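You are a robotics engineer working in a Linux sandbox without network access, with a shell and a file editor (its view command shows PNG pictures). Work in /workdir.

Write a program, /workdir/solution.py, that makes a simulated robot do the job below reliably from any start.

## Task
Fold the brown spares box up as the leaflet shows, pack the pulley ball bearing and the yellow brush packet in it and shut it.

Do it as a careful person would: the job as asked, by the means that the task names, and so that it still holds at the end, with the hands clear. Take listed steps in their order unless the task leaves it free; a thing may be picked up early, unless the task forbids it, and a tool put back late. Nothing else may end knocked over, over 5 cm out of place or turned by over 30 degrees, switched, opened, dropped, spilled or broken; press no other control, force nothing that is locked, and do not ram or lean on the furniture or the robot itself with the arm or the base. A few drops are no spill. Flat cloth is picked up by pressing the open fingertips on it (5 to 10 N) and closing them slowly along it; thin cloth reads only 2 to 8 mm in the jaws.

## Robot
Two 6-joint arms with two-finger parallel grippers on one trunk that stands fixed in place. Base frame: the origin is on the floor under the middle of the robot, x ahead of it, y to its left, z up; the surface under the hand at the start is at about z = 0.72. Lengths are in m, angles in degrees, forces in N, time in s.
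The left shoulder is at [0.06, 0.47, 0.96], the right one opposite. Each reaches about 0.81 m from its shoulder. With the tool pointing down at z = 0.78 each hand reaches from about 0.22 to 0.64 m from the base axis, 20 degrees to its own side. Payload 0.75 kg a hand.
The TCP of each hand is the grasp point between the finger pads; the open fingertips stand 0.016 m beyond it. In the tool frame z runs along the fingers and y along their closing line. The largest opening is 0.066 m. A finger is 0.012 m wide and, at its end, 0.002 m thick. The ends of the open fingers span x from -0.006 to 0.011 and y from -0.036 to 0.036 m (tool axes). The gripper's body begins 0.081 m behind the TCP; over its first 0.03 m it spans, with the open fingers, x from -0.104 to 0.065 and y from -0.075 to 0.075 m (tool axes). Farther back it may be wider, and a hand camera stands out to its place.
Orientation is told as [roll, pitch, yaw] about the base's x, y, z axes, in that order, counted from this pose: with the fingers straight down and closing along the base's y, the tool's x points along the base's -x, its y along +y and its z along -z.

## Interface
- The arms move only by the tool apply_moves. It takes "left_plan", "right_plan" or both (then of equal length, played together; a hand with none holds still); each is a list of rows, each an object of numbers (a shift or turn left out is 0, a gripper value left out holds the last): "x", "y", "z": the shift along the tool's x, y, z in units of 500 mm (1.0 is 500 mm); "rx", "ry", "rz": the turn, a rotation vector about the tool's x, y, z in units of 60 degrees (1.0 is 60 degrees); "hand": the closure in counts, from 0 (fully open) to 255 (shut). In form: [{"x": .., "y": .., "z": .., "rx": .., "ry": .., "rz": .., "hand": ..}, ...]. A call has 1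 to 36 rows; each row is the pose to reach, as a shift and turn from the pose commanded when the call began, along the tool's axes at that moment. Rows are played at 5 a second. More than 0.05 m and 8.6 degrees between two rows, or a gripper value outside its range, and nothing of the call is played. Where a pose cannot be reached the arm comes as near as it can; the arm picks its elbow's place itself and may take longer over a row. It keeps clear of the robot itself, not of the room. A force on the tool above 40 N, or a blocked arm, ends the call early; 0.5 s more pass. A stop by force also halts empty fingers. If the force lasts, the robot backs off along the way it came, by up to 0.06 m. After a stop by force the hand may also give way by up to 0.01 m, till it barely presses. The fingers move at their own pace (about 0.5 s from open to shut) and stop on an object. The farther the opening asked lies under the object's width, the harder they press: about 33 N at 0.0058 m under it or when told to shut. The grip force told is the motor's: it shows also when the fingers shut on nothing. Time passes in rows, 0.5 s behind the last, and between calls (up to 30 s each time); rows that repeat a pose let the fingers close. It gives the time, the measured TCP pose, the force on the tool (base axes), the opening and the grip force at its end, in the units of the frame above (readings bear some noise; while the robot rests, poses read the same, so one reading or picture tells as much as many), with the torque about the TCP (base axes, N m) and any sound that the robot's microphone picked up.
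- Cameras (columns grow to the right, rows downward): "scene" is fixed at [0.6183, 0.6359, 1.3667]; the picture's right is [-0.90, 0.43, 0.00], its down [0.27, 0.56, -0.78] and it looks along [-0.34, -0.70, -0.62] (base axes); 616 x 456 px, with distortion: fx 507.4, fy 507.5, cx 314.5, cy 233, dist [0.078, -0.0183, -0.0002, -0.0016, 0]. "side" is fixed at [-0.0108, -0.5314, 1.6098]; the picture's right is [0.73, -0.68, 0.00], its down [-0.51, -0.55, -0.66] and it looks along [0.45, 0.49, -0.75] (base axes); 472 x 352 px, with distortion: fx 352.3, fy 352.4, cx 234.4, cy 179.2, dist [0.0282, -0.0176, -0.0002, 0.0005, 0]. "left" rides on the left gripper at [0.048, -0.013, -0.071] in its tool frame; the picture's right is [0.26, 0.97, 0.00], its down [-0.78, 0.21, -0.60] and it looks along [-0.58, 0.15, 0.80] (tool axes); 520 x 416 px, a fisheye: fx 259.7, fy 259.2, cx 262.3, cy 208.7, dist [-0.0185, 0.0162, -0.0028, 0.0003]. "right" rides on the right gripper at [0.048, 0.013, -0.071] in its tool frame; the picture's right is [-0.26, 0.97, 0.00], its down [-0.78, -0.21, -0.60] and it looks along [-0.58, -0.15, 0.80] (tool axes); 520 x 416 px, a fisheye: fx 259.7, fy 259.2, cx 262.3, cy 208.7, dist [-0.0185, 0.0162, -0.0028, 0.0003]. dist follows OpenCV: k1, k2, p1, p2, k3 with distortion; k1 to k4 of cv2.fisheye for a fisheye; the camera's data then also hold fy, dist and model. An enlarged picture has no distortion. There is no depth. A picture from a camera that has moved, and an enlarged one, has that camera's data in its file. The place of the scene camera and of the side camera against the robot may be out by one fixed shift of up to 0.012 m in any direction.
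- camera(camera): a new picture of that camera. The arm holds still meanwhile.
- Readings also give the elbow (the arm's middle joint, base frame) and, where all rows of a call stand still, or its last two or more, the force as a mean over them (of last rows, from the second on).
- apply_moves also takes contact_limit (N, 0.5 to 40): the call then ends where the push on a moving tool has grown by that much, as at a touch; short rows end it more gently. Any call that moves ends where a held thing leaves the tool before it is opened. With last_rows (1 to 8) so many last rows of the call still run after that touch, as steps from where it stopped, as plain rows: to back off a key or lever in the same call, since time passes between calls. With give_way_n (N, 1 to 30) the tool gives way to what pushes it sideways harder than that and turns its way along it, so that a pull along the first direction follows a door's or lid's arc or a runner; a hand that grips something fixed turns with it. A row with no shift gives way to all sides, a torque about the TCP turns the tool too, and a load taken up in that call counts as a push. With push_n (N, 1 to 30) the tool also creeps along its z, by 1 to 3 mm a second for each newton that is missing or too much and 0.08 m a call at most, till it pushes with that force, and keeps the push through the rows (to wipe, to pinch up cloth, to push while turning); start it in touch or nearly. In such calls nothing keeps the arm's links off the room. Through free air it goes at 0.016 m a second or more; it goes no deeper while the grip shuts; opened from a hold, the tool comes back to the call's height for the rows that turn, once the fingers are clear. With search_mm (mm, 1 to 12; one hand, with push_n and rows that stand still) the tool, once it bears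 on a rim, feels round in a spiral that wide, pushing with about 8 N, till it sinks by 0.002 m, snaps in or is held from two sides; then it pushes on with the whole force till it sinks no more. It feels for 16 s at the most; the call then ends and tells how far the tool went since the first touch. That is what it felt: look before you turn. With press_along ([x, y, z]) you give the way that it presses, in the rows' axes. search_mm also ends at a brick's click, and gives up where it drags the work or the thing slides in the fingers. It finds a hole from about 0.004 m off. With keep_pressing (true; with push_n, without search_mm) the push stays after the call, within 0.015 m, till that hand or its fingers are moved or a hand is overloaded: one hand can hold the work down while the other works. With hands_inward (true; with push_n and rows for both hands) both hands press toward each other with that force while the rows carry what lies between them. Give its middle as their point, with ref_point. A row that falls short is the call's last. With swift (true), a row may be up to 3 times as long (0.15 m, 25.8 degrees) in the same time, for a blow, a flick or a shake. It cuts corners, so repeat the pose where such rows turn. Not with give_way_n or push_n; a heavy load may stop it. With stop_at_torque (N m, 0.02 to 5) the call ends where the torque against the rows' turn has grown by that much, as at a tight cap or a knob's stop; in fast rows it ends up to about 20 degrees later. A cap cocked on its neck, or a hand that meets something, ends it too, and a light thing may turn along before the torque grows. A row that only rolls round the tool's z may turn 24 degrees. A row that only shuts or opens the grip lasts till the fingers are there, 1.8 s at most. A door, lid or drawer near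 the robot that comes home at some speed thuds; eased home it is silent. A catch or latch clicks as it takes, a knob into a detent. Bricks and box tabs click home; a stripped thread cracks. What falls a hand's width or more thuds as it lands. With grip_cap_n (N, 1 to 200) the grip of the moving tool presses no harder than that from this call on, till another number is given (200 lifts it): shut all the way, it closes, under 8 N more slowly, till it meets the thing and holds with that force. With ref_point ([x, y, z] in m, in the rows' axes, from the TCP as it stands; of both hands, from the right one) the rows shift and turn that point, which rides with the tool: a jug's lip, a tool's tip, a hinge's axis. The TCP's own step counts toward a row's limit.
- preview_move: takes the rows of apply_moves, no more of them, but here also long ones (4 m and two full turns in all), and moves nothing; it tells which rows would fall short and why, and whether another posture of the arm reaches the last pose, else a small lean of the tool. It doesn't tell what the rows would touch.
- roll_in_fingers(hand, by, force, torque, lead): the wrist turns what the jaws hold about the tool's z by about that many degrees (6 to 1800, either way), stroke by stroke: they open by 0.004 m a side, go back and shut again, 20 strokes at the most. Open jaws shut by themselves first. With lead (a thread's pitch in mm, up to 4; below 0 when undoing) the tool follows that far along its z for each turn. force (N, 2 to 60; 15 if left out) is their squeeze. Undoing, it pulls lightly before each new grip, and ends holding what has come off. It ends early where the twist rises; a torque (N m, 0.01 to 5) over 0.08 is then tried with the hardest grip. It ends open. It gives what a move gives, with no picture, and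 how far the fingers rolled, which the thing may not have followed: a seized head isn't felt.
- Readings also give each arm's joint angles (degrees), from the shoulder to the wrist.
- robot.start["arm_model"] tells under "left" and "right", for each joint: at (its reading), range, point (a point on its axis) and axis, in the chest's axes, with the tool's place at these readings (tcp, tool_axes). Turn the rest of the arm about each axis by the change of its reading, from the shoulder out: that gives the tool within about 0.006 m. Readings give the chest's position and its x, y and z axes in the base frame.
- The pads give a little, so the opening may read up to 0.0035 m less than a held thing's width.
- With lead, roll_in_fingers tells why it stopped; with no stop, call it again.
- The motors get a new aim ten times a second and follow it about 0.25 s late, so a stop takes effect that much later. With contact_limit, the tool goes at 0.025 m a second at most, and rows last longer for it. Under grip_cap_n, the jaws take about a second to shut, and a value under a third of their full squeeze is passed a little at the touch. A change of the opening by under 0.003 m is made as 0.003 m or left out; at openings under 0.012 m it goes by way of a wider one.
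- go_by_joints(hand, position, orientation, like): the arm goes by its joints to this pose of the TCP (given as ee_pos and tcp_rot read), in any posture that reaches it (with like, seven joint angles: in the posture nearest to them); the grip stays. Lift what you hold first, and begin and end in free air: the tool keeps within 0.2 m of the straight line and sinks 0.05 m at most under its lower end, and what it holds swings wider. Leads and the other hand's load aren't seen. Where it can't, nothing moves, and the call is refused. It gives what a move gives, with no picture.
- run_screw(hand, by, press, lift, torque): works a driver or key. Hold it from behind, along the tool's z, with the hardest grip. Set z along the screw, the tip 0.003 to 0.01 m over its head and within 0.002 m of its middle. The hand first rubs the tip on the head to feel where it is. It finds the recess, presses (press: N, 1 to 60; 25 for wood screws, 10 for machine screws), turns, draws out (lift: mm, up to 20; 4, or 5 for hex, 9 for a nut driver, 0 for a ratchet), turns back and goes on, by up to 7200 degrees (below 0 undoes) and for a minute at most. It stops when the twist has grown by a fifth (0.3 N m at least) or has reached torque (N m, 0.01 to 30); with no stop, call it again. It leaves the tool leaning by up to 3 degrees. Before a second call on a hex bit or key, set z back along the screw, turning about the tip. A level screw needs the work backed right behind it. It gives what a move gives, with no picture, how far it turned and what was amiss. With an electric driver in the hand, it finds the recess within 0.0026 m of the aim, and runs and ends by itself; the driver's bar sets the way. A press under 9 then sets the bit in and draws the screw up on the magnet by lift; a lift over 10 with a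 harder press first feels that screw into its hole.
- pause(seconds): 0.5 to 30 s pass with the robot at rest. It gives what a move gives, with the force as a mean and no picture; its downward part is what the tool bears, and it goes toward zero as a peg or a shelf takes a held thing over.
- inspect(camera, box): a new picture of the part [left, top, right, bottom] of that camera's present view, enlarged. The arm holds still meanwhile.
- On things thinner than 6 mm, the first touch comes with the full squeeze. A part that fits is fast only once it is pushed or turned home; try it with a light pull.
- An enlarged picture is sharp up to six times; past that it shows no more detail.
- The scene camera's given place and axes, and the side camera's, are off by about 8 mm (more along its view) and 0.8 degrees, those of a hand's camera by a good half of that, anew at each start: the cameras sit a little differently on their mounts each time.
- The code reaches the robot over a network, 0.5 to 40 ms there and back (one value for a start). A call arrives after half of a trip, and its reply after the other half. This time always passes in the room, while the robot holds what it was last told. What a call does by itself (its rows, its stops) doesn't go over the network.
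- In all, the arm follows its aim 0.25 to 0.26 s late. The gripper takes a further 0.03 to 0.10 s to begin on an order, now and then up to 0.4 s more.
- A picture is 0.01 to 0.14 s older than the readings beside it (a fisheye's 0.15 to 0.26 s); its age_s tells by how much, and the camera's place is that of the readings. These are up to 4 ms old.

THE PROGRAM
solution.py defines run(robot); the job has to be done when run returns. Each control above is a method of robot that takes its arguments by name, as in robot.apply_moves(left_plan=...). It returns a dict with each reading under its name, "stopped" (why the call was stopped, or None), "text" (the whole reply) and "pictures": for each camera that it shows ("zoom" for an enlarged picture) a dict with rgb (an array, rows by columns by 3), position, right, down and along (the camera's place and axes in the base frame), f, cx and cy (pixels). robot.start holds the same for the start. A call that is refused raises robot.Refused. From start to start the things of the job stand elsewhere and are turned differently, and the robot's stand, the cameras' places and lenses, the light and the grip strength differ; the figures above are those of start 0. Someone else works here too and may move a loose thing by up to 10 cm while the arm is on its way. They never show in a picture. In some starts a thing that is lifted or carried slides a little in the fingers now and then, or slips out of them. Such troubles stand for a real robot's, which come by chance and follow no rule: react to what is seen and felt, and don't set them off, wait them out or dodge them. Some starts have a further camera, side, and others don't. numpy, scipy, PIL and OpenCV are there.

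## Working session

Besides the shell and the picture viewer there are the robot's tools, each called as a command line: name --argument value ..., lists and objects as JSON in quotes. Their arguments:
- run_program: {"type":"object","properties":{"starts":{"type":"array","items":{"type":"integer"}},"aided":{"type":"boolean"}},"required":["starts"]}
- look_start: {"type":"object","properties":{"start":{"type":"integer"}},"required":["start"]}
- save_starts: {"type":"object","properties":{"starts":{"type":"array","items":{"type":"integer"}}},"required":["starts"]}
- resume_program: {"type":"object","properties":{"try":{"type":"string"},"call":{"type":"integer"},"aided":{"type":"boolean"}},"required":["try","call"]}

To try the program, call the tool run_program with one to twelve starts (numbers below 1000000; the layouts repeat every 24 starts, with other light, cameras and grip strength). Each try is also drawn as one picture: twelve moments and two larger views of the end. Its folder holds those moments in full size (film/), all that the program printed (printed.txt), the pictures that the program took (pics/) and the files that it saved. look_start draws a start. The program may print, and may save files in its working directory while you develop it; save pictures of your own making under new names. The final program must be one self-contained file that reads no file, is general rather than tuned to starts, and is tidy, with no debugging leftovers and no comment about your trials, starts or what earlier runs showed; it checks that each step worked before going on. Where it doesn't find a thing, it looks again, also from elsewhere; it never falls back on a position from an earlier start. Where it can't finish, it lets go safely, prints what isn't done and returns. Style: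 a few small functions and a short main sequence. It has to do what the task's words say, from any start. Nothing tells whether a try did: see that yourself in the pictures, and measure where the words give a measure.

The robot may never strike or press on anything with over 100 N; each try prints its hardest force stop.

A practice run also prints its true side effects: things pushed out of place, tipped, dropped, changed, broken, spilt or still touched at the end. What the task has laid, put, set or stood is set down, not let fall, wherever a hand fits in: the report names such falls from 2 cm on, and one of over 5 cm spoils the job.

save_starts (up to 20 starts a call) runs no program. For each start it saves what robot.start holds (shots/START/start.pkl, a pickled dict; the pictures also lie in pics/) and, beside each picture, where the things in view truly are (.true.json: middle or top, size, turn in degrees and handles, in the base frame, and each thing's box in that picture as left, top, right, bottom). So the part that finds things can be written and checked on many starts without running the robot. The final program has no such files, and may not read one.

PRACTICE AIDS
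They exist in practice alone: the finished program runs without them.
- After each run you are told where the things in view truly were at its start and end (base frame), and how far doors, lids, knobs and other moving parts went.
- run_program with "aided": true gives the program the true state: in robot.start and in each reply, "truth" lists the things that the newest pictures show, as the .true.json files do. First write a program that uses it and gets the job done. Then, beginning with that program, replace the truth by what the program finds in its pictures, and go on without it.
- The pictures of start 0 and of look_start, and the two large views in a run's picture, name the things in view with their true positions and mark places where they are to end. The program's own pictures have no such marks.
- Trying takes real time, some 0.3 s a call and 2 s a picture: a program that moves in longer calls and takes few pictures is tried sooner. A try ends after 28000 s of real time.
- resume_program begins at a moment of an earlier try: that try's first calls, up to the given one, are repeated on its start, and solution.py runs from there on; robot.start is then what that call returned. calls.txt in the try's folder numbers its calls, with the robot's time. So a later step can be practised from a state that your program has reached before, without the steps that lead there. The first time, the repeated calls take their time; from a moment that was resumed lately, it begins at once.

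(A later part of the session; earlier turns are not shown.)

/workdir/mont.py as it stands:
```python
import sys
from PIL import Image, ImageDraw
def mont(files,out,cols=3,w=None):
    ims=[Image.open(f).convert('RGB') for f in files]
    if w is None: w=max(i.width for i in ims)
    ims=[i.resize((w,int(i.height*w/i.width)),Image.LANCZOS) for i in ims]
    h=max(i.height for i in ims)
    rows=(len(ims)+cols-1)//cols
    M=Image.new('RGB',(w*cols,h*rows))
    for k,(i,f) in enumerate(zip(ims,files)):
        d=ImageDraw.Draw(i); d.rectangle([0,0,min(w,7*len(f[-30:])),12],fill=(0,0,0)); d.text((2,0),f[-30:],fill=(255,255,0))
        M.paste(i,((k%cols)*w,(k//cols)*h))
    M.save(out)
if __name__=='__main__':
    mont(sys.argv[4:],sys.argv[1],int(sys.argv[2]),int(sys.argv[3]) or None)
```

View /tmp/m.png

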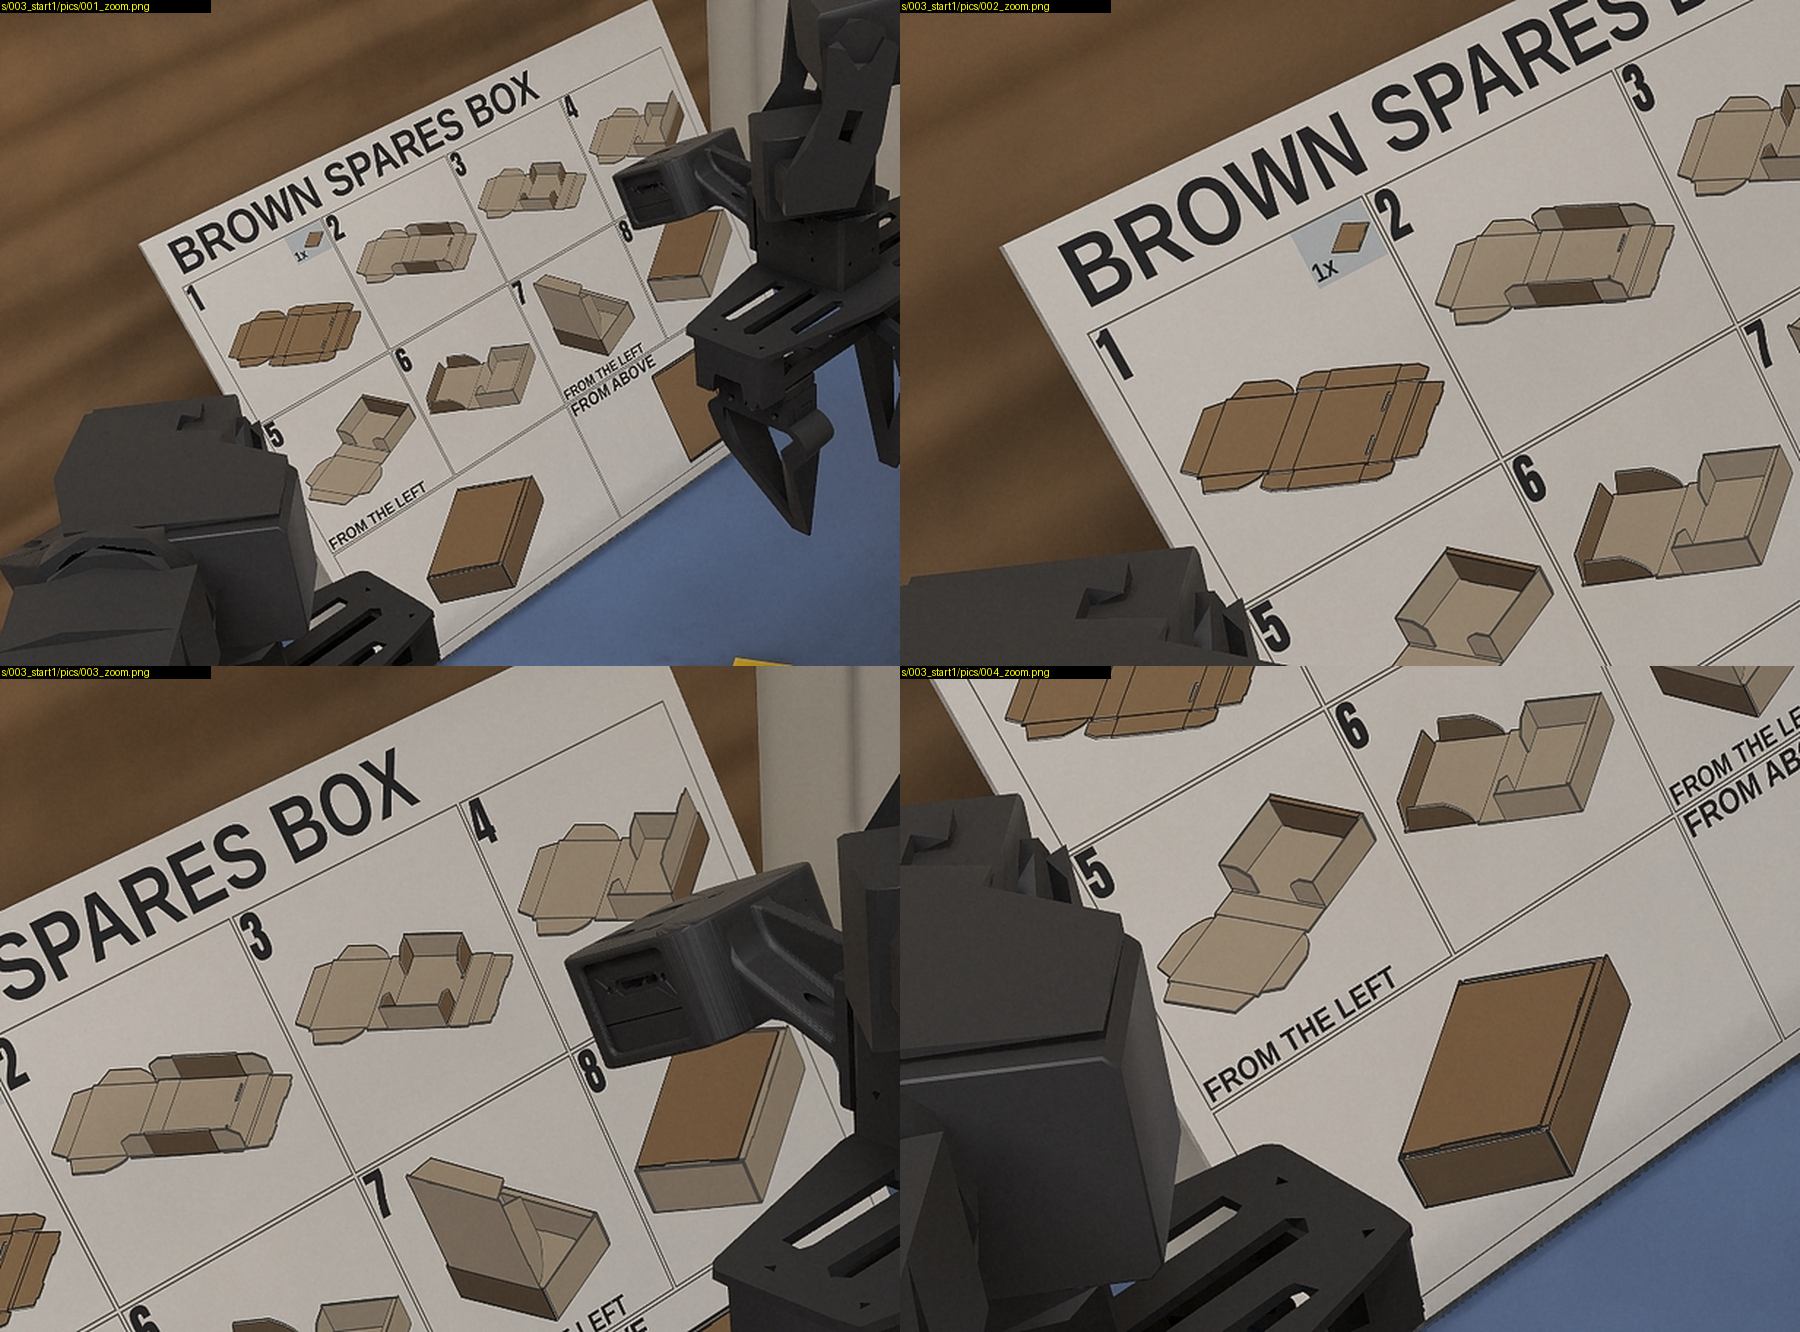

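View /workdir/runs/003_start1/pics/005_zoom.png

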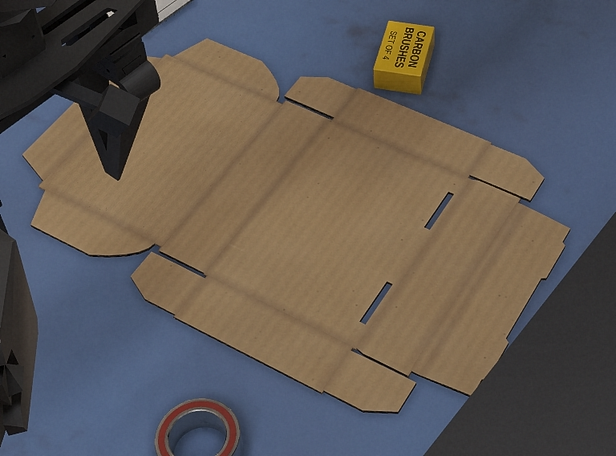

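```bash
cd /workdir; cat runs/003_start1/printed.txt | cut -c1-600 | head -40; python - <<'E'
import json,pickle,numpy as np
from collections import defaultdict
acc=defaultdict(list)
for s in range(24):
    T={}
    for c in ['scene','left','right','side']:
        for t in json.load(open(f'shots/{s}/pics/000_{c}.true.json'))['things']: T[t['name']]=t
    b=T['brown spares box']
    a=np.radians(b['yaw']+90)
    R=np.array([[np.cos(a),-np.sin(a),0],[np.sin(a),np.cos(a),0],[0,0,1]])
    c=np.array(b['centre']); c[2]=0.72
    for n,t in T.items():
        if n.startswith('brown spares box '):
            for k in ['centre','pivot','top']:
                if k in t: acc[(n[17:],k)].append(R.T@(np.array(t[k])-c))
            if 'handles' in t: acc[(n[17:],'h')].append(R.T@(np.array(t['handles'][0])-c))
            if 'axis' in t: acc[(n[17:],'axis')].append(R.T@(np.array(t['axis']))/1000)
            if 'shut_open' in t: acc[(n[17:],'so')].append(np.array(t['shut_open'])/1000)
for k in sorted(acc): print(k,len(acc[k]),(np.mean(acc[k],0)*1000).round(1),(np.std(acc[k],0)*1000).round(1))
E
```

```text
2.39 times; it has an f, cx and cy of its own
{'position': array([-0.0067,  0.4034,  1.4657]), 'right': array([-0.8032, -0.5958,  0.    ]), 'down': array([-0.426 ,  0.5743, -0.6991]), 'along': array([ 0.4165, -0.5615, -0.715 ]), 'f': 1295.6, 'cx': 412.3, 'cy': 57.5, 'age_s': 0.086} (456, 616, 3)
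['Refused', 'start']
('back wall', 'axis') 24 [-0. -1.  0.] [0. 0. 0.]
('back wall', 'centre') 24 [81.3 -0.   1. ] [0.4 0.6 0. ]
('back wall', 'pivot') 24 [61.5 -0.1  1. ] [0.4 0.5 0. ]
('back wall', 'so') 24 [90.  0.] [0. 0.]
('front wall', 'axis') 24 [0. 1. 0.] [0. 0. 0.]
('front wall', 'centre') 24 [-81.4   0.2   1. ] [0.4 0.5 0.2]
('front wall', 'pivot') 24 [-61.6   0.1   1. ] [0.5 0.5 0. ]
('front wall', 'so') 24 [90.  0.] [0. 0.]
('inner wall', 'axis') 16 [0. 1. 0.] [0. 0. 0.]
('inner wall', 'centre') 16 [-126.7    0.3    1.1] [0.4 0.7 0.2]
('inner wall', 'h') 16 [-137.7    0.4    1.1] [0.4 0.8 0.2]
('inner wall', 'pivot') 16 [-107.4    0.2    1.1] [0.4 0.8 0.2]
('inner wall', 'so') 16 [90.  0.] [0. 0.]
('inside', 'top') 24 [1.7 0.1 3. ] [0.5 0.4 0. ]
('left back ear', 'axis') 22 [-0. -1.  0.] [0. 0. 0.]
('left back ear', 'centre') 22 [ 80.6 100.7   1. ] [0.6 0.5 0. ]
('left back ear', 'h') 22 [96.8 92.8  1. ] [0.7 0.6 0. ]
('left back ear', 'pivot') 22 [ 58.2 101.7   1. ] [0.7 0.5 0. ]
('left back ear', 'so') 22 [90.  0.] [0. 0.]
('left front ear', 'axis') 22 [0. 1. 0.] [0. 0. 0.]
('left front ear', 'centre') 22 [-82.4 101.1   1. ] [0.7 0.6 0.2]
('left front ear', 'h') 22 [-100.5   92.9    1. ] [0.5 0.5 0.2]
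('left front ear', 'pivot') 22 [-58.2 101.9   1. ] [0.5 0.5 0. ]
('left front ear', 'so') 22 [90.  0.] [0. 0.]
('left lid wing', 'axis') 16 [ 1. -0.  0.] [0. 0. 0.]
('left lid wing', 'centre') 16 [159.6  90.9   1. ] [0.6 0.9 0. ]
('left lid wing', 'h') 16 [168.4  99.7   1. ] [0.7 1.  0. ]
('left lid wing', 'pivot') 16 [157.3  76.8   1. ] [0.6 0.9 0. ]
('left lid wing', 'so') 16 [90.  0.] [0. 0.]
('left side', 'axis') 24 [ 1. -0.  0.] [0. 0. 0.]
('left side', 'centre') 24 [1.000e-01 1.012e+02 1.000e+00] [0.6 0.4 0. ]
('left side', 'pivot') 24 [ 0.  81.6  1. ] [0.6 0.4 0. ]
('left side', 'so') 24 [90.  0.] [0. 0.]
('lid', 'axis') 22 [-0. -1.  0.] [0. 0. 0.]
('lid', 'centre') 22 [157.4  -0.3   1. ] [0.4 0.9 0. ]
('lid', 'pivot') 22 [ 1.006e+02 -1.000e-01  1.000e+00] [0.4 0.5 0. ]
('lid', 'so') 22 [90.  0.] [0. 0.]
('lid flap', 'axis') 12 [-0. -1.  0.] [0. 0. 0.]
('lid flap', 'centre') 12 [228.8  -0.8   1. ] [0.5 0.9 0. ]
('lid flap', 'h') 12 [236.7  -0.8   1. ] [0.4 1.1 0. ]
('lid flap', 'pivot') 12 [213.5  -0.6   1. ] [0.4 0.9 0. ]
('lid flap', 'so') 12 [90.  0.] [0. 0.]
('right back ear', 'axis') 21 [-0. -1.  0.] [0. 0. 0.]
('right back ear', 'centre') 21 [  80.4 -100.8    1. ] [0.7 0.5 0. ]
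('right back ear', 'h') 21 [ 96.6 -96.8   1. ] [0.7 0.6 0. ]
('right back ear', 'pivot') 21 [  58.  -101.7    1. ] [0.8 0.4 0. ]
('right back ear', 'so') 21 [90.  0.] [0. 0.]
('right front ear', 'axis') 21 [0. 1. 0.] [0. 0. 0.]
('right front ear', 'centre') 21 [ -82.4 -100.6    1. ] [0.7 0.5 0. ]
('right front ear', 'h') 21 [-100.7  -96.5    1. ] [0.6 0.5 0. ]
('right front ear', 'pivot') 21 [ -58.3 -101.7    1. ] [0.7 0.4 0. ]
('right front ear', 'so') 21 [90.  0.] [0. 0.]
('right lid wing', 'axis') 18 [-1.  0.  0.] [0. 0. 0.]
('right lid wing', 'centre') 18 [159.8 -91.2   1. ] [0.7 0.8 0. ]
('right lid wing', 'h') 18 [ 168.2 -100.     1. ] [0.6 0.9 0. ]
('right lid wing', 'pivot') 18 [157.2 -77.1   1. ] [0.7 0.9 0. ]
('right lid wing', 'so') 18 [90.  0.] [0. 0.]
('right side', 'axis') 23 [-1.  0.  0.] [0. 0. 0.]
('right side', 'centre') 23 [  -0.  -101.1    1. ] [0.6 0.4 0. ]
('right side', 'pivot') 23 [ -0.  -81.5   1. ] [0.6 0.4 0. ]
('right side', 'so') 23 [90.  0.] [0. 0.]
('wall top', 'axis') 19 [0. 1. 0.] [0. 0. 0.]
('wall top', 'centre') 19 [-1.042e+02  1.000e-01  1.100e+00] [0.4 0.7 0.2]
('wall top', 'pivot') 19 [-100.6   -0.     1.1] [0.4 0.6 0.2]
('wall top', 'so') 19 [90.  0.] [0. 0.]
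```

```bash
cd /workdir; cat > solution.py <<'E'
import time, numpy as np
def show(tag,r,t0):
    print('=====',tag,'real',round(time.time()-t0,2), 'keys',[k for k in r if k not in('text',)], 'pics',list(r.get('pictures',{})))
    print(r['text'][:1800])
def run(robot):
    print(len(robot.start['truth']), type(robot.start['truth']))
    t0=time.time()
    r=robot.apply_moves(left_plan=[{"z":0.02*i,"hand":255} for i in range(1,11)])
    show('move',r,t0); t0=time.time()
    r=robot.pause(seconds=1.0)
    show('pause',r,t0); t0=time.time()
    r=robot.preview_move(left_plan=[{"z":0.2},{"z":0.2,"rx":1.0},{"z":0.2,"rx":-1.0},{"y":-0.6,"z":0.1}])
    show('preview',r,t0); t0=time.time()
    r=robot.go_by_joints(hand="left",position=[0.45,0.2,0.80],orientation=[0,0,0])
    show('gbj',r,t0); t0=time.time()
    r=robot.apply_moves(left_plan=[{"z":0.02*i} for i in range(1,11)],contact_limit=4)
    show('contact',r,t0); t0=time.time()
    r=robot.apply_moves(left_plan=[{"z":0.0} for i in range(1,4)])
    show('still',r,t0); t0=time.time()
    r=robot.camera(camera='left')
    show('cam',r,t0); t0=time.time()
    a=r['pictures']['left']['rgb'].shape
    print(time.time()-t0)
E
```

```text
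(no output)
```

run_program --starts '[1]' --aided true

```text
start 1: the program ran to its end; ended at 9 s after 7 calls; force stops 0; side effects: none; picture: runs/004_start1/film.png
truly, at the start (base frame, m): brown spares box middle [0.364, -0.024, 0.721], turned -83.0 degrees; pulley ball bearing middle [0.324, 0.164, 0.731], turned -160.0 degrees; brown spares box inside top [0.365, -0.024, 0.723], turned -83.0 degrees; yellow brush packet middle [0.423, -0.178, 0.731], turned 115.0 degrees; brown spares box left back ear middle [0.431, 0.086, 0.721], turned to 0.0 degrees (shut 90.0, open 0.0); brown spares box left side middle [0.351, 0.076, 0.721], turned to 0.0 degrees (shut 90.0, open 0.0); brown spares box right front ear middle [0.295, -0.134, 0.721], turned to -0.0 degrees (shut 90.0, open 0.0); brown spares box right side middle [0.376, -0.124, 0.721], turned to 0.0 degrees (shut 90.0, open 0.0); brown spares box left front ear middle [0.269, 0.066, 0.721], turned to -0.0 degrees (shut 90.0, open 0.0); brown spares box left lid wing middle [0.51, 0.087, 0.721], turned to 0.0 degrees (shut 90.0, open 0.0); brown spares box front wall middle [0.283, -0.034, 0.721], turned to -0.0 degrees (shut 90.0, open 0.0); brown spares box wall top middle [0.26, -0.037, 0.721], turned to -0.0 degrees (shut 90.0, open 0.0); brown spares box inner wall middle [0.238, -0.04, 0.721], turned to 0.0 degrees (shut 90.0, open 0.0); brown spares box right back ear middle [0.456, -0.114, 0.721], turned to 0.0 degrees (shut 90.0, open 0.0); brown spares box back wall middle [0.444, -0.014, 0.721], turned to -0.0 degrees (shut 90.0, open 0.0); brown spares box lid middle [0.52, -0.004, 0.721], turned to -0.0 degrees (shut 90.0, open 0.0)
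truly, at the end (base frame, m): brown spares box middle [0.364, -0.024, 0.721], turned -83.0 degrees; pulley ball bearing middle [0.324, 0.164, 0.731], turned -160.0 degrees; brown spares box inside top [0.365, -0.024, 0.723], turned -83.0 degrees; yellow brush packet middle [0.423, -0.178, 0.731], turned 115.0 degrees; brown spares box left back ear middle [0.431, 0.086, 0.721], turned to 0.0 degrees (shut 90.0, open 0.0); brown spares box left lid wing middle [0.51, 0.087, 0.721], turned to 0.0 degrees (shut 90.0, open 0.0); brown spares box left side middle [0.351, 0.076, 0.721], turned to 0.0 degrees (shut 90.0, open 0.0); brown spares box back wall middle [0.444, -0.014, 0.721], turned to -0.0 degrees (shut 90.0, open 0.0); brown spares box lid middle [0.52, -0.004, 0.721], turned to -0.0 degrees (shut 90.0, open 0.0); brown spares box left front ear middle [0.269, 0.066, 0.721], turned to -0.0 degrees (shut 90.0, open 0.0); brown spares box lid flap middle [0.591, 0.005, 0.721], turned to 0.0 degrees (shut 90.0, open 0.0); brown spares box right front ear middle [0.295, -0.134, 0.721], turned to -0.0 degrees (shut 90.0, open 0.0); brown spares box right side middle [0.376, -0.124, 0.721], turned to 0.0 degrees (shut 90.0, open 0.0); brown spares box front wall middle [0.283, -0.034, 0.721], turned to -0.0 degrees (shut 90.0, open 0.0); brown spares box wall top middle [0.26, -0.037, 0.721], turned to -0.0 degrees (shut 90.0, open 0.0); brown spares box inner wall middle [0.238, -0.04, 0.721], turned to 0.0 degrees (shut 90.0, open 0.0)
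truly, parts that move: brown spares box left back ear turns from 90 (shut) to 0 (open) degrees: 0 at the start, 0 to 0 on the way, 0 at the end; brown spares box left side turns from 90 (shut) to 0 (open) degrees: 0 at the start, 0 to 0 on the way, 0 at the end; brown spares box right front ear turns from 90 (shut) to 0 (open) degrees: -0 at the start, -0 to -0 on the way, -0 at the end; brown spares box right side turns from 90 (shut) to 0 (open) degrees: 0 at the start, 0 to 0 on the way, 0 at the end; brown spares box left front ear turns from 90 (shut) to 0 (open) degrees: -0 at the start, -0 to -0 on the way, -0 at the end; brown spares box left lid wing turns from 90 (shut) to 0 (open) degrees: 0 at the start, 0 to 0 on the way, 0 at the end; brown spares box front wall turns from 90 (shut) to 0 (open) degrees: -0 at the start, -0 to -0 on the way, -0 at the end; brown spares box wall top turns from 90 (shut) to 0 (open) degrees: -0 at the start, -0 to -0 on the way, -0 at the end
', 'right_opening', 'right_gripper_force', 'right_joint angles', 'right_elbow', "left joints allow a turn about the tool's z of", 'chest position', 'chest axes', 'stopped in row 5 (left hand)', 'truth', 'pictures'] pics []
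clock: 7.6
left_ee_pos: [0.446, 0.2044, 0.7548]
left_tcp_rot: [0.8, 0.9, 0.1]
left_force: [5.0, -3.3, -3.9]
left_moment: [-0.22, -0.14, 0.05]
left_opening: 0.0
left_gripper_force: 25.4
left_joint angles: [34.6, 41.2, 0.0, 88.6, -0.1, 51.5, 34.7]
left_elbow: [0.2599, 0.332, 1.1461]
right_ee_pos: [0.3305, -0.1229, 0.9897]
right_tcp_rot: [-0.8, 0.6, 0.2]
right_force: [-1.3, -2.6, -1.5]
right_moment: [0.08, -0.14, -0.01]
right_opening: 0.0661
right_gripper_force: 0.0
right_joint angles: [52.1, 17.3, 0.0, 80.3, 0.0, 83.4, 51.8]
right_elbow: [0.1498, -0.3547, 1.229]
left joints allow a turn about the tool's z of: [210.0, -140.0]
chest position: [-0.0, 0.0, 0.9599]
chest axes: [[1.0, 0.0, 0.0], [0.0, 1.0, 0.0], [0.0, 0.0, 1.0]]
stopped in row 5 (left hand): the force on the tool changed by as much as was asked; the commanded pose now lies on the row's line, as far along as the tool got
===== still real 0.67 keys ['stopped', 'clock', 'left_ee_pos', 'left_tcp_rot', 'left_force', 'left_mean force', 'left_moment', 'left_opening', 'left_gripper_force', 'left_joint angles', 'left_elbow', 'right_ee_pos', 'right_tcp_rot', 'right_force', 'right_mean force', 'right_moment', 'right_opening', 'right_gripper_force', 'right_joint angles', 'right_elbow', "left joints allow a turn about the tool's z of", 'chest position', 'chest axes', 'truth', 'pictures'] pics []
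clock: 8.7
left_ee_pos: [0.4451, 0.2033, 0.7548]
left_tcp_rot: [0.8, 1.0, 0.1]
left_force: [4.6, -4.0, -3.7]
left_mean force: [3.93, -2.23, -3.58]
left_moment: [-0.16, -0.1, 0.06]
left_opening: 0.0
left_gripper_force: 24.9
left_joint angles: [34.7, 41.2, 0.0, 88.6, -0.1, 51.5, 34.9]
left_elbow: [0.259, 0.332, 1.147]
right_ee_pos: [0.3305, -0.1228, 0.9897]
right_tcp_rot: [-0.7, 0.6, 0.2]
right_force: [-2.3, -1.6, -0.6]
right_mean force: [-1.82, -2.1, -1.32]
right_moment: [0.07, -0.13, 0.01]
right_opening: 0.0661
right_gripper_force: 0.0
right_joint angles: [52.1, 17.3, 0.0, 80.3, 0.0, 83.4, 51.8]
right_elbow: [0.1498, -0.3547, 1.229]
left joints allow a turn about the tool's z of: [210.0, -140.0]
chest position: [-0.0, 0.0, 0.9599]
chest axes: [[1.0, 0.0, 0.0], [0.0, 1.0, 0.0], [0.0, 0.0, 1.0]]
===== cam real 0.93 keys ['stopped', 'taken', 'truth', 'pictures'] pics ['left']
taken
4.76837158203125e-06
```

```bash
cd /workdir; d=$(ls -d runs/*|tail -1); cat $d/calls.txt; ls $d/pics | grep png | tr '\n' ' '; grep -v -e '^right_' -e chest -e elbow $d/printed.txt | cut -c1-700
```

```text
1 2.6 s apply_moves
2 4.1 s pause
3 4.1 s preview_move
4 5.1 s go_by_joints
5 7.6 s apply_moves
6 8.7 s apply_moves
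7 8.7 s camera
000_left.png 000_right.png 000_scene.png 000_side.png 008_left.png 16 <class 'list'>
clock: 2.6
left_ee_pos: [0.3808, 0.1728, 0.8541]
left_tcp_rot: [0.3, 0.2, -0.2]
left_force: [1.5, -1.3, 4.0]
left_moment: [0.23, 0.12, 0.0]
left_opening: 0.0
left_gripper_force: 25.1
left_joint angles: [42.9, 25.0, 0.0, 95.7, -0.1, 59.7, 42.6]
left joints allow a turn about the tool's z of: [210.0, -130.0]
clock: 4.1
left_ee_pos: [0.3807, 0.173, 0.8536]
left_tcp_rot: [0.4, 0.2, -0.2]
left_force: [0.8, -2.4, 4.0]
left_mean force: [0.62, -0.87, 4.01]
left_moment: [0.24, 0.08, -0.04]
left_opening: 0.0
left_gripper_force: 25.2
left_joint angles: [42.9, 25.0, 0.0, 95.7, -0.1, 59.7, 42.6]
===== preview real 0.16 keys ['stopped', 'left hand would fall short', 'truth', 'pictures'] pics []
left hand would fall short: row 4 (row 4: joint 2 at its end (1 is at the shoulder); short by 0.296 m and 56.0 degrees; no clear posture reaches the last pose from here)
clock: 5.1
left_ee_pos: [0.4448, 0.2056, 0.7943]
left_tcp_rot: [0.7, 1.0, 0.2]
left_force: [-8.6, 5.6, 3.6]
left_moment: [0.17, 0.17, -0.03]
left_opening: 0.0
left_gripper_force: 24.9
left_joint angles: [34.5, 36.3, 0.0, 88.8, 0.0, 56.1, 34.6]
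clock: 7.6
left_ee_pos: [0.446, 0.2044, 0.7548]
left_tcp_rot: [0.8, 0.9, 0.1]
left_force: [5.0, -3.3, -3.9]
left_moment: [-0.22, -0.14, 0.05]
left_opening: 0.0
left_gripper_force: 25.4
left_joint angles: [34.6, 41.2, 0.0, 88.6, -0.1, 51.5, 34.7]
left joints allow a turn about the tool's z of: [210.0, -140.0]
stopped in row 5 (left hand): the force on the tool changed by as much as was asked; the commanded pose now lies on the row's line, as far along as the tool got
clock: 8.7
left_ee_pos: [0.4451, 0.2033, 0.7548]
left_tcp_rot: [0.8, 1.0, 0.1]
left_force: [4.6, -4.0, -3.7]
left_mean force: [3.93, -2.23, -3.58]
left_moment: [-0.16, -0.1, 0.06]
left_opening: 0.0
left_gripper_force: 24.9
left_joint angles: [34.7, 41.2, 0.0, 88.6, -0.1, 51.5, 34.9]
left joints allow a turn about the tool's z of: [210.0, -140.0]
===== cam real 0.93 keys ['stopped', 'taken', 'truth', 'pictures'] pics ['left']
taken
4.76837158203125e-06
```

```bash
cd /workdir; d=$(ls -d runs/*|tail -1); ls $d/film; python mont.py /tmp/m.png 2 900 $d/pics/008_left.png $d/film/11*.png; python -c "
from PIL import Image
print(Image.open('$d/film.png').size)
import glob
print(Image.open(glob.glob('$d/film/11*')[0]).size)"
```

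```text
00_0s.png
01_0s.png
02_0s.png
03_5s.png
04_5s.png
05_5s.png
06_5s.png
07_5s.png
08_5s.png
09_9s.png
10_9s.png
11_9s.png
(1280, 1000)
(640, 400)
```

View /tmp/m.png

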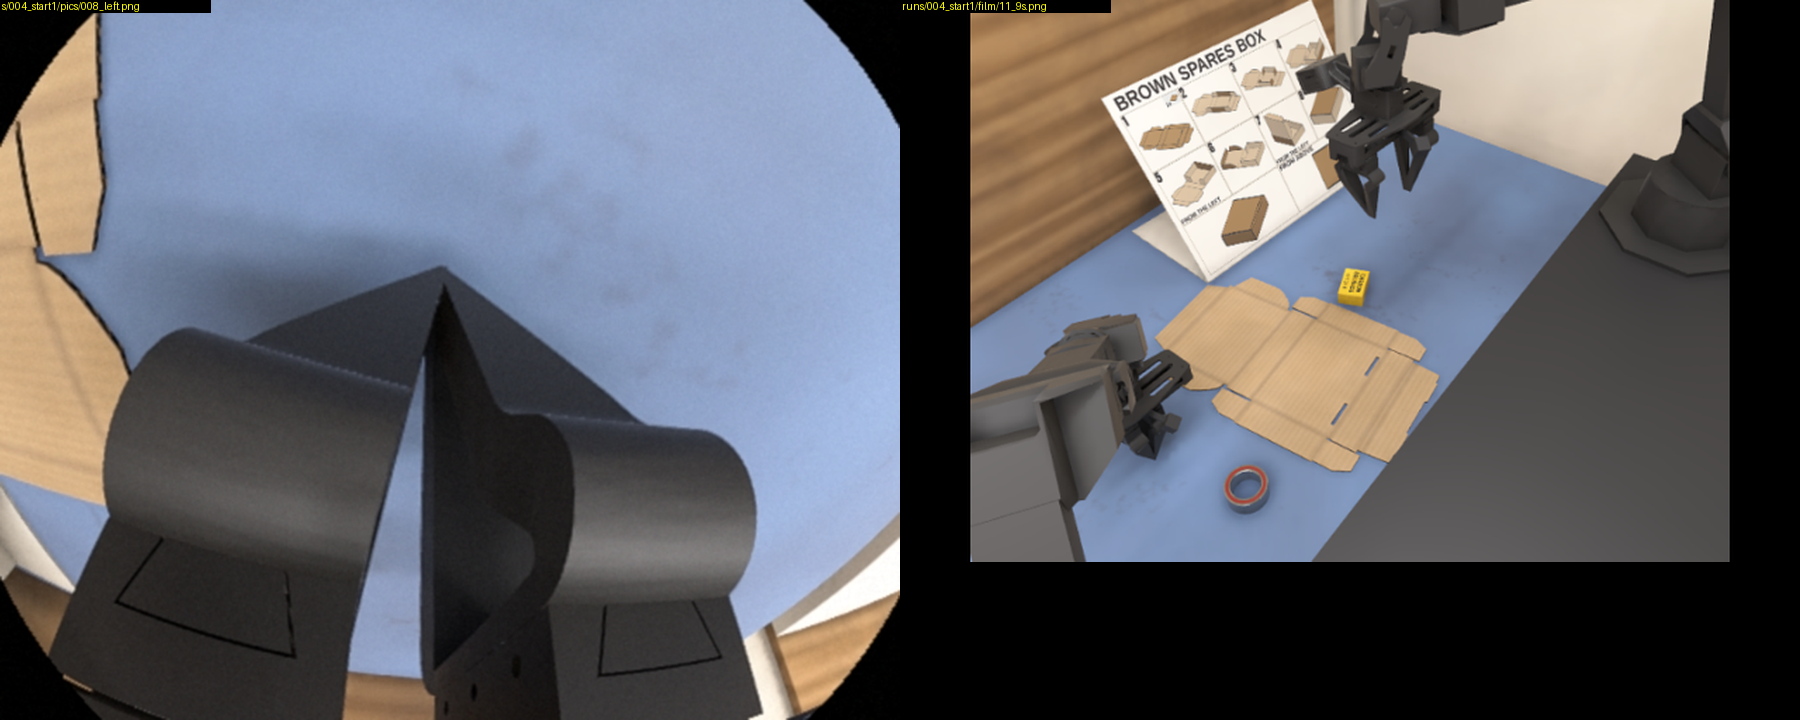

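```bash
cd /workdir; python -c "
import pkgutil
print([m.name for m in pkgutil.iter_modules() if not m.name.startswith('_') and 'site-packages' in str(m.module_finder)])
import cv2,scipy,numpy; print(cv2.__version__,scipy.__version__,numpy.__version__)"; which gcc g++ cc
mkdir -p dev; cat > dev/core.py <<'E'
import numpy as np, cv2, time, pickle, json
from scipy.spatial.transform import Rotation as Rot
from scipy.optimize import least_squares

DOWN = np.diag([-1.0, 1.0, -1.0])
def unit(v):
    v = np.asarray(v, float); return v / np.linalg.norm(v)
def pose(p=(0,0,0), R=np.eye(3)):
    T = np.eye(4); T[:3,:3] = R; T[:3,3] = p; return T
def inv(T):
    return pose(-T[:3,:3].T @ T[:3,3], T[:3,:3].T)
def apply(T, P):
    return np.asarray(P, float) @ T[:3,:3].T + T[:3,3]
def rot(axis, deg):
    return cv2.Rodrigues(np.asarray(axis, float) * np.radians(deg))[0]
def rotvec(R):
    return Rot.from_matrix(R).as_rotvec()
def about(point, axis, deg):
    R = rot(axis, deg); return pose(np.asarray(point) - R @ point, R)
def from_rpy(rpy):
    return Rot.from_euler('xyz', rpy, degrees=True).as_matrix() @ DOWN
def to_rpy(R):
    return Rot.from_matrix(R @ DOWN).as_euler('xyz', degrees=True)
X, Y, Z = np.eye(3)
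J6 = [0,1,3,4,5,6]
class Kin:
    def __init__(s, start, hand):
        m = start['arm_model'][hand]
        C = pose(start['chest position'], np.array(start['chest axes']).T)
        s.at = np.array(m['at'])[J6]; s.range = np.array(m['range'])[J6]
        s.point = apply(C, np.array(m['point'])[J6])
        s.axis = np.array([unit(a) for a in np.array(m['axis'])[J6] @ C[:3,:3].T])
        U,_,V = np.linalg.svd(np.array(m['tool_axes']).T)
        s.tool = C @ pose(m['tcp'], U @ V)
    def chain(s, q):
        T = np.eye(4); pts=[]; axes=[]
        for p,a,d in zip(s.point, s.axis, q - s.at):
            pts.append(apply(T,p)); axes.append(T[:3,:3] @ a)
            T = T @ about(p,a,d)
        return T @ s.tool, np.array(pts), np.array(axes)
    def fk(s,q): return s.chain(np.asarray(q))[0]
    def jac(s,q):
        T,p,a = s.chain(q)
        return T, np.vstack([np.cross(a, T[:3,3]-p).T, a.T])
    def ik(s, T, q0, n=40):
        q = np.array(q0, float); W = np.array([1,1,1,.2,.2,.2])
        for i in range(n):
            F,J = s.jac(q)
            e = np.r_[T[:3,3]-F[:3,3], rotvec(T[:3,:3] @ F[:3,:3].T)] * W
            if np.linalg.norm(e) < 2e-5: break
            J = J * W[:,None]
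            d = np.degrees(np.linalg.solve(J.T@J + 1e-5*np.eye(6), J.T@e))
            q = np.clip(q + d*min(1, 20/np.abs(d).max()), s.range[:,0], s.range[:,1])
        return q, np.linalg.norm(e)

def cam_pose(p):
    U,_,V = np.linalg.svd(np.array([p['right'],p['down'],p['along']]).T)
    return pose(p['position'], U@V)
def project(p, P, T=None):
    T = cam_pose(p) if T is None else T
    c = apply(inv(T), P); f=p['f']; fy=p.get('fy',f)
    if p.get('model')=='fisheye':
        r = np.hypot(c[...,0],c[...,1])+1e-12; t=np.arctan2(r,c[...,2]); k=p['dist']
        d = t*(1+k[0]*t**2+k[1]*t**4+k[2]*t**6+k[3]*t**8)/r
        x,y = c[...,0]*d, c[...,1]*d
    else:
        z=np.maximum(c[...,2],1e-3); x,y=c[...,0]/z,c[...,1]/z
        if 'dist' in p:
            k1,k2,p1,p2,k3=p['dist']; r2=np.minimum(x*x+y*y,2); g=1+k1*r2+k2*r2**2+k3*r2**3
            x,y = x*g+2*p1*x*y+p2*(r2+2*x*x), y*g+p1*(r2+2*y*y)+2*p2*x*y
    return np.stack([f*x+p['cx'], fy*y+p['cy']],-1)
def load_pic(path):
    p=json.load(open(path.replace('.png','.json'))); p['rgb']=cv2.imread(path)[...,::-1].copy(); return p
E
cat > /tmp/a.py <<'E'
import sys; sys.path.insert(0,'/workdir/dev')
from core import *
st=pickle.load(open('shots/1/start.pkl','rb'))
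k=Kin(st,'left')
print(k.fk(np.array([34.6, 41.2, 88.6, -0.1, 51.5, 34.7])).round(4))
T,p,a=k.chain(np.zeros(6)); print(T.round(4),p.round(4),a.round(3))
k=Kin(st,'right')
T,p,a=k.chain(np.zeros(6)); print(T.round(4),p.round(4),a.round(3))
# top views
ims=[]
for s in [0,1,3,5,7,12,14,19]:
    st=pickle.load(open(f'shots/{s}/start.pkl','rb')); p=st['pictures']['scene']
    xs=np.arange(0.95,0.05,-0.002); ys=np.arange(0.5,-0.5,-0.002)
    P=np.stack(np.broadcast_arrays(xs[:,None],ys[None,:],0.72),-1)
    uv=project(p,P).astype('f4'); im=cv2.remap(p['rgb'],uv[...,0],uv[...,1],cv2.INTER_LINEAR)
    for x in np.arange(0.1,0.95,0.1): cv2.line(im,(0,int((0.95-x)/0.002)),(499,int((0.95-x)/0.002)),(255,255,255),1); cv2.putText(im,'%.1f'%x,(0,int((0.95-x)/0.002)),0,.4,(255,0,0))
    cv2.line(im,(250,0),(250,449),(255,255,255))
    ims.append(im)
cv2.imwrite('/tmp/m.png',np.vstack([np.hstack(ims[:4]),np.hstack(ims[4:])])[...,::-1])
E
python /tmp/a.py
```

```text
['OpenGL', 'PIL', 'absl', 'etils', 'fsspec', 'glfw', 'importlib_resources', 'mujoco', 'numpy', 'scipy', 'typing_extensions', 'zipp']
4.12.0 1.16.1 2.3.5
[[-9.999e-01 -9.000e-04 -1.720e-02  4.459e-01]
 [-1.200e-03  9.999e-01  1.400e-02  2.041e-01]
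 [ 1.710e-02  1.400e-02 -9.998e-01  7.547e-01]
 [ 0.000e+00  0.000e+00  0.000e+00  1.000e+00]]
[[ 1.0000e+00  1.2000e-03 -8.0000e-04  1.1970e-01]
 [-1.2000e-03  1.0000e+00 -1.0000e-04  4.6990e-01]
 [ 8.0000e-04  1.0000e-04  1.0000e+00  1.7596e+00]
 [ 0.0000e+00  0.0000e+00  0.0000e+00  1.0000e+00]] [[0.0602 0.47   0.9119]
 [0.0602 0.47   0.9599]
 [0.1198 0.47   1.2599]
 [0.1197 0.47   1.4599]
 [0.1198 0.4699 1.5599]
 [0.1198 0.4699 1.6646]] [[ 0.  0. -1.]
 [ 0.  1.  0.]
 [ 0.  1.  0.]
 [-0.  0. -1.]
 [ 0.  1.  0.]
 [-0.  0. -1.]]
[[ 1.0000e+00 -5.0000e-04 -8.0000e-04  1.1930e-01]
 [ 5.0000e-04  1.0000e+00 -0.0000e+00 -4.7010e-01]
 [ 8.0000e-04  0.0000e+00  1.0000e+00  1.7598e+00]
 [ 0.0000e+00  0.0000e+00  0.0000e+00  1.0000e+00]] [[ 0.0598 -0.47    0.9118]
 [ 0.0598 -0.47    0.9599]
 [ 0.1194 -0.4701  1.2599]
 [ 0.1194 -0.4701  1.4599]
 [ 0.1194 -0.47    1.56  ]
 [ 0.1194 -0.47    1.6648]] [[ 0.  0.  1.]
 [ 0.  1.  0.]
 [ 0.  1.  0.]
 [ 0.  0.  1.]
 [ 0.  1. -0.]
 [-0. -0.  1.]]which: no gcc in (/usr/local/sbin:/usr/local/bin:/usr/sbin:/usr/bin:/sbin:/bin)
which: no g++ in (/usr/local/sbin:/usr/local/bin:/usr/sbin:/usr/bin:/sbin:/bin)
which: no cc in (/usr/local/sbin:/usr/local/bin:/usr/sbin:/usr/bin:/sbin:/bin)
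```

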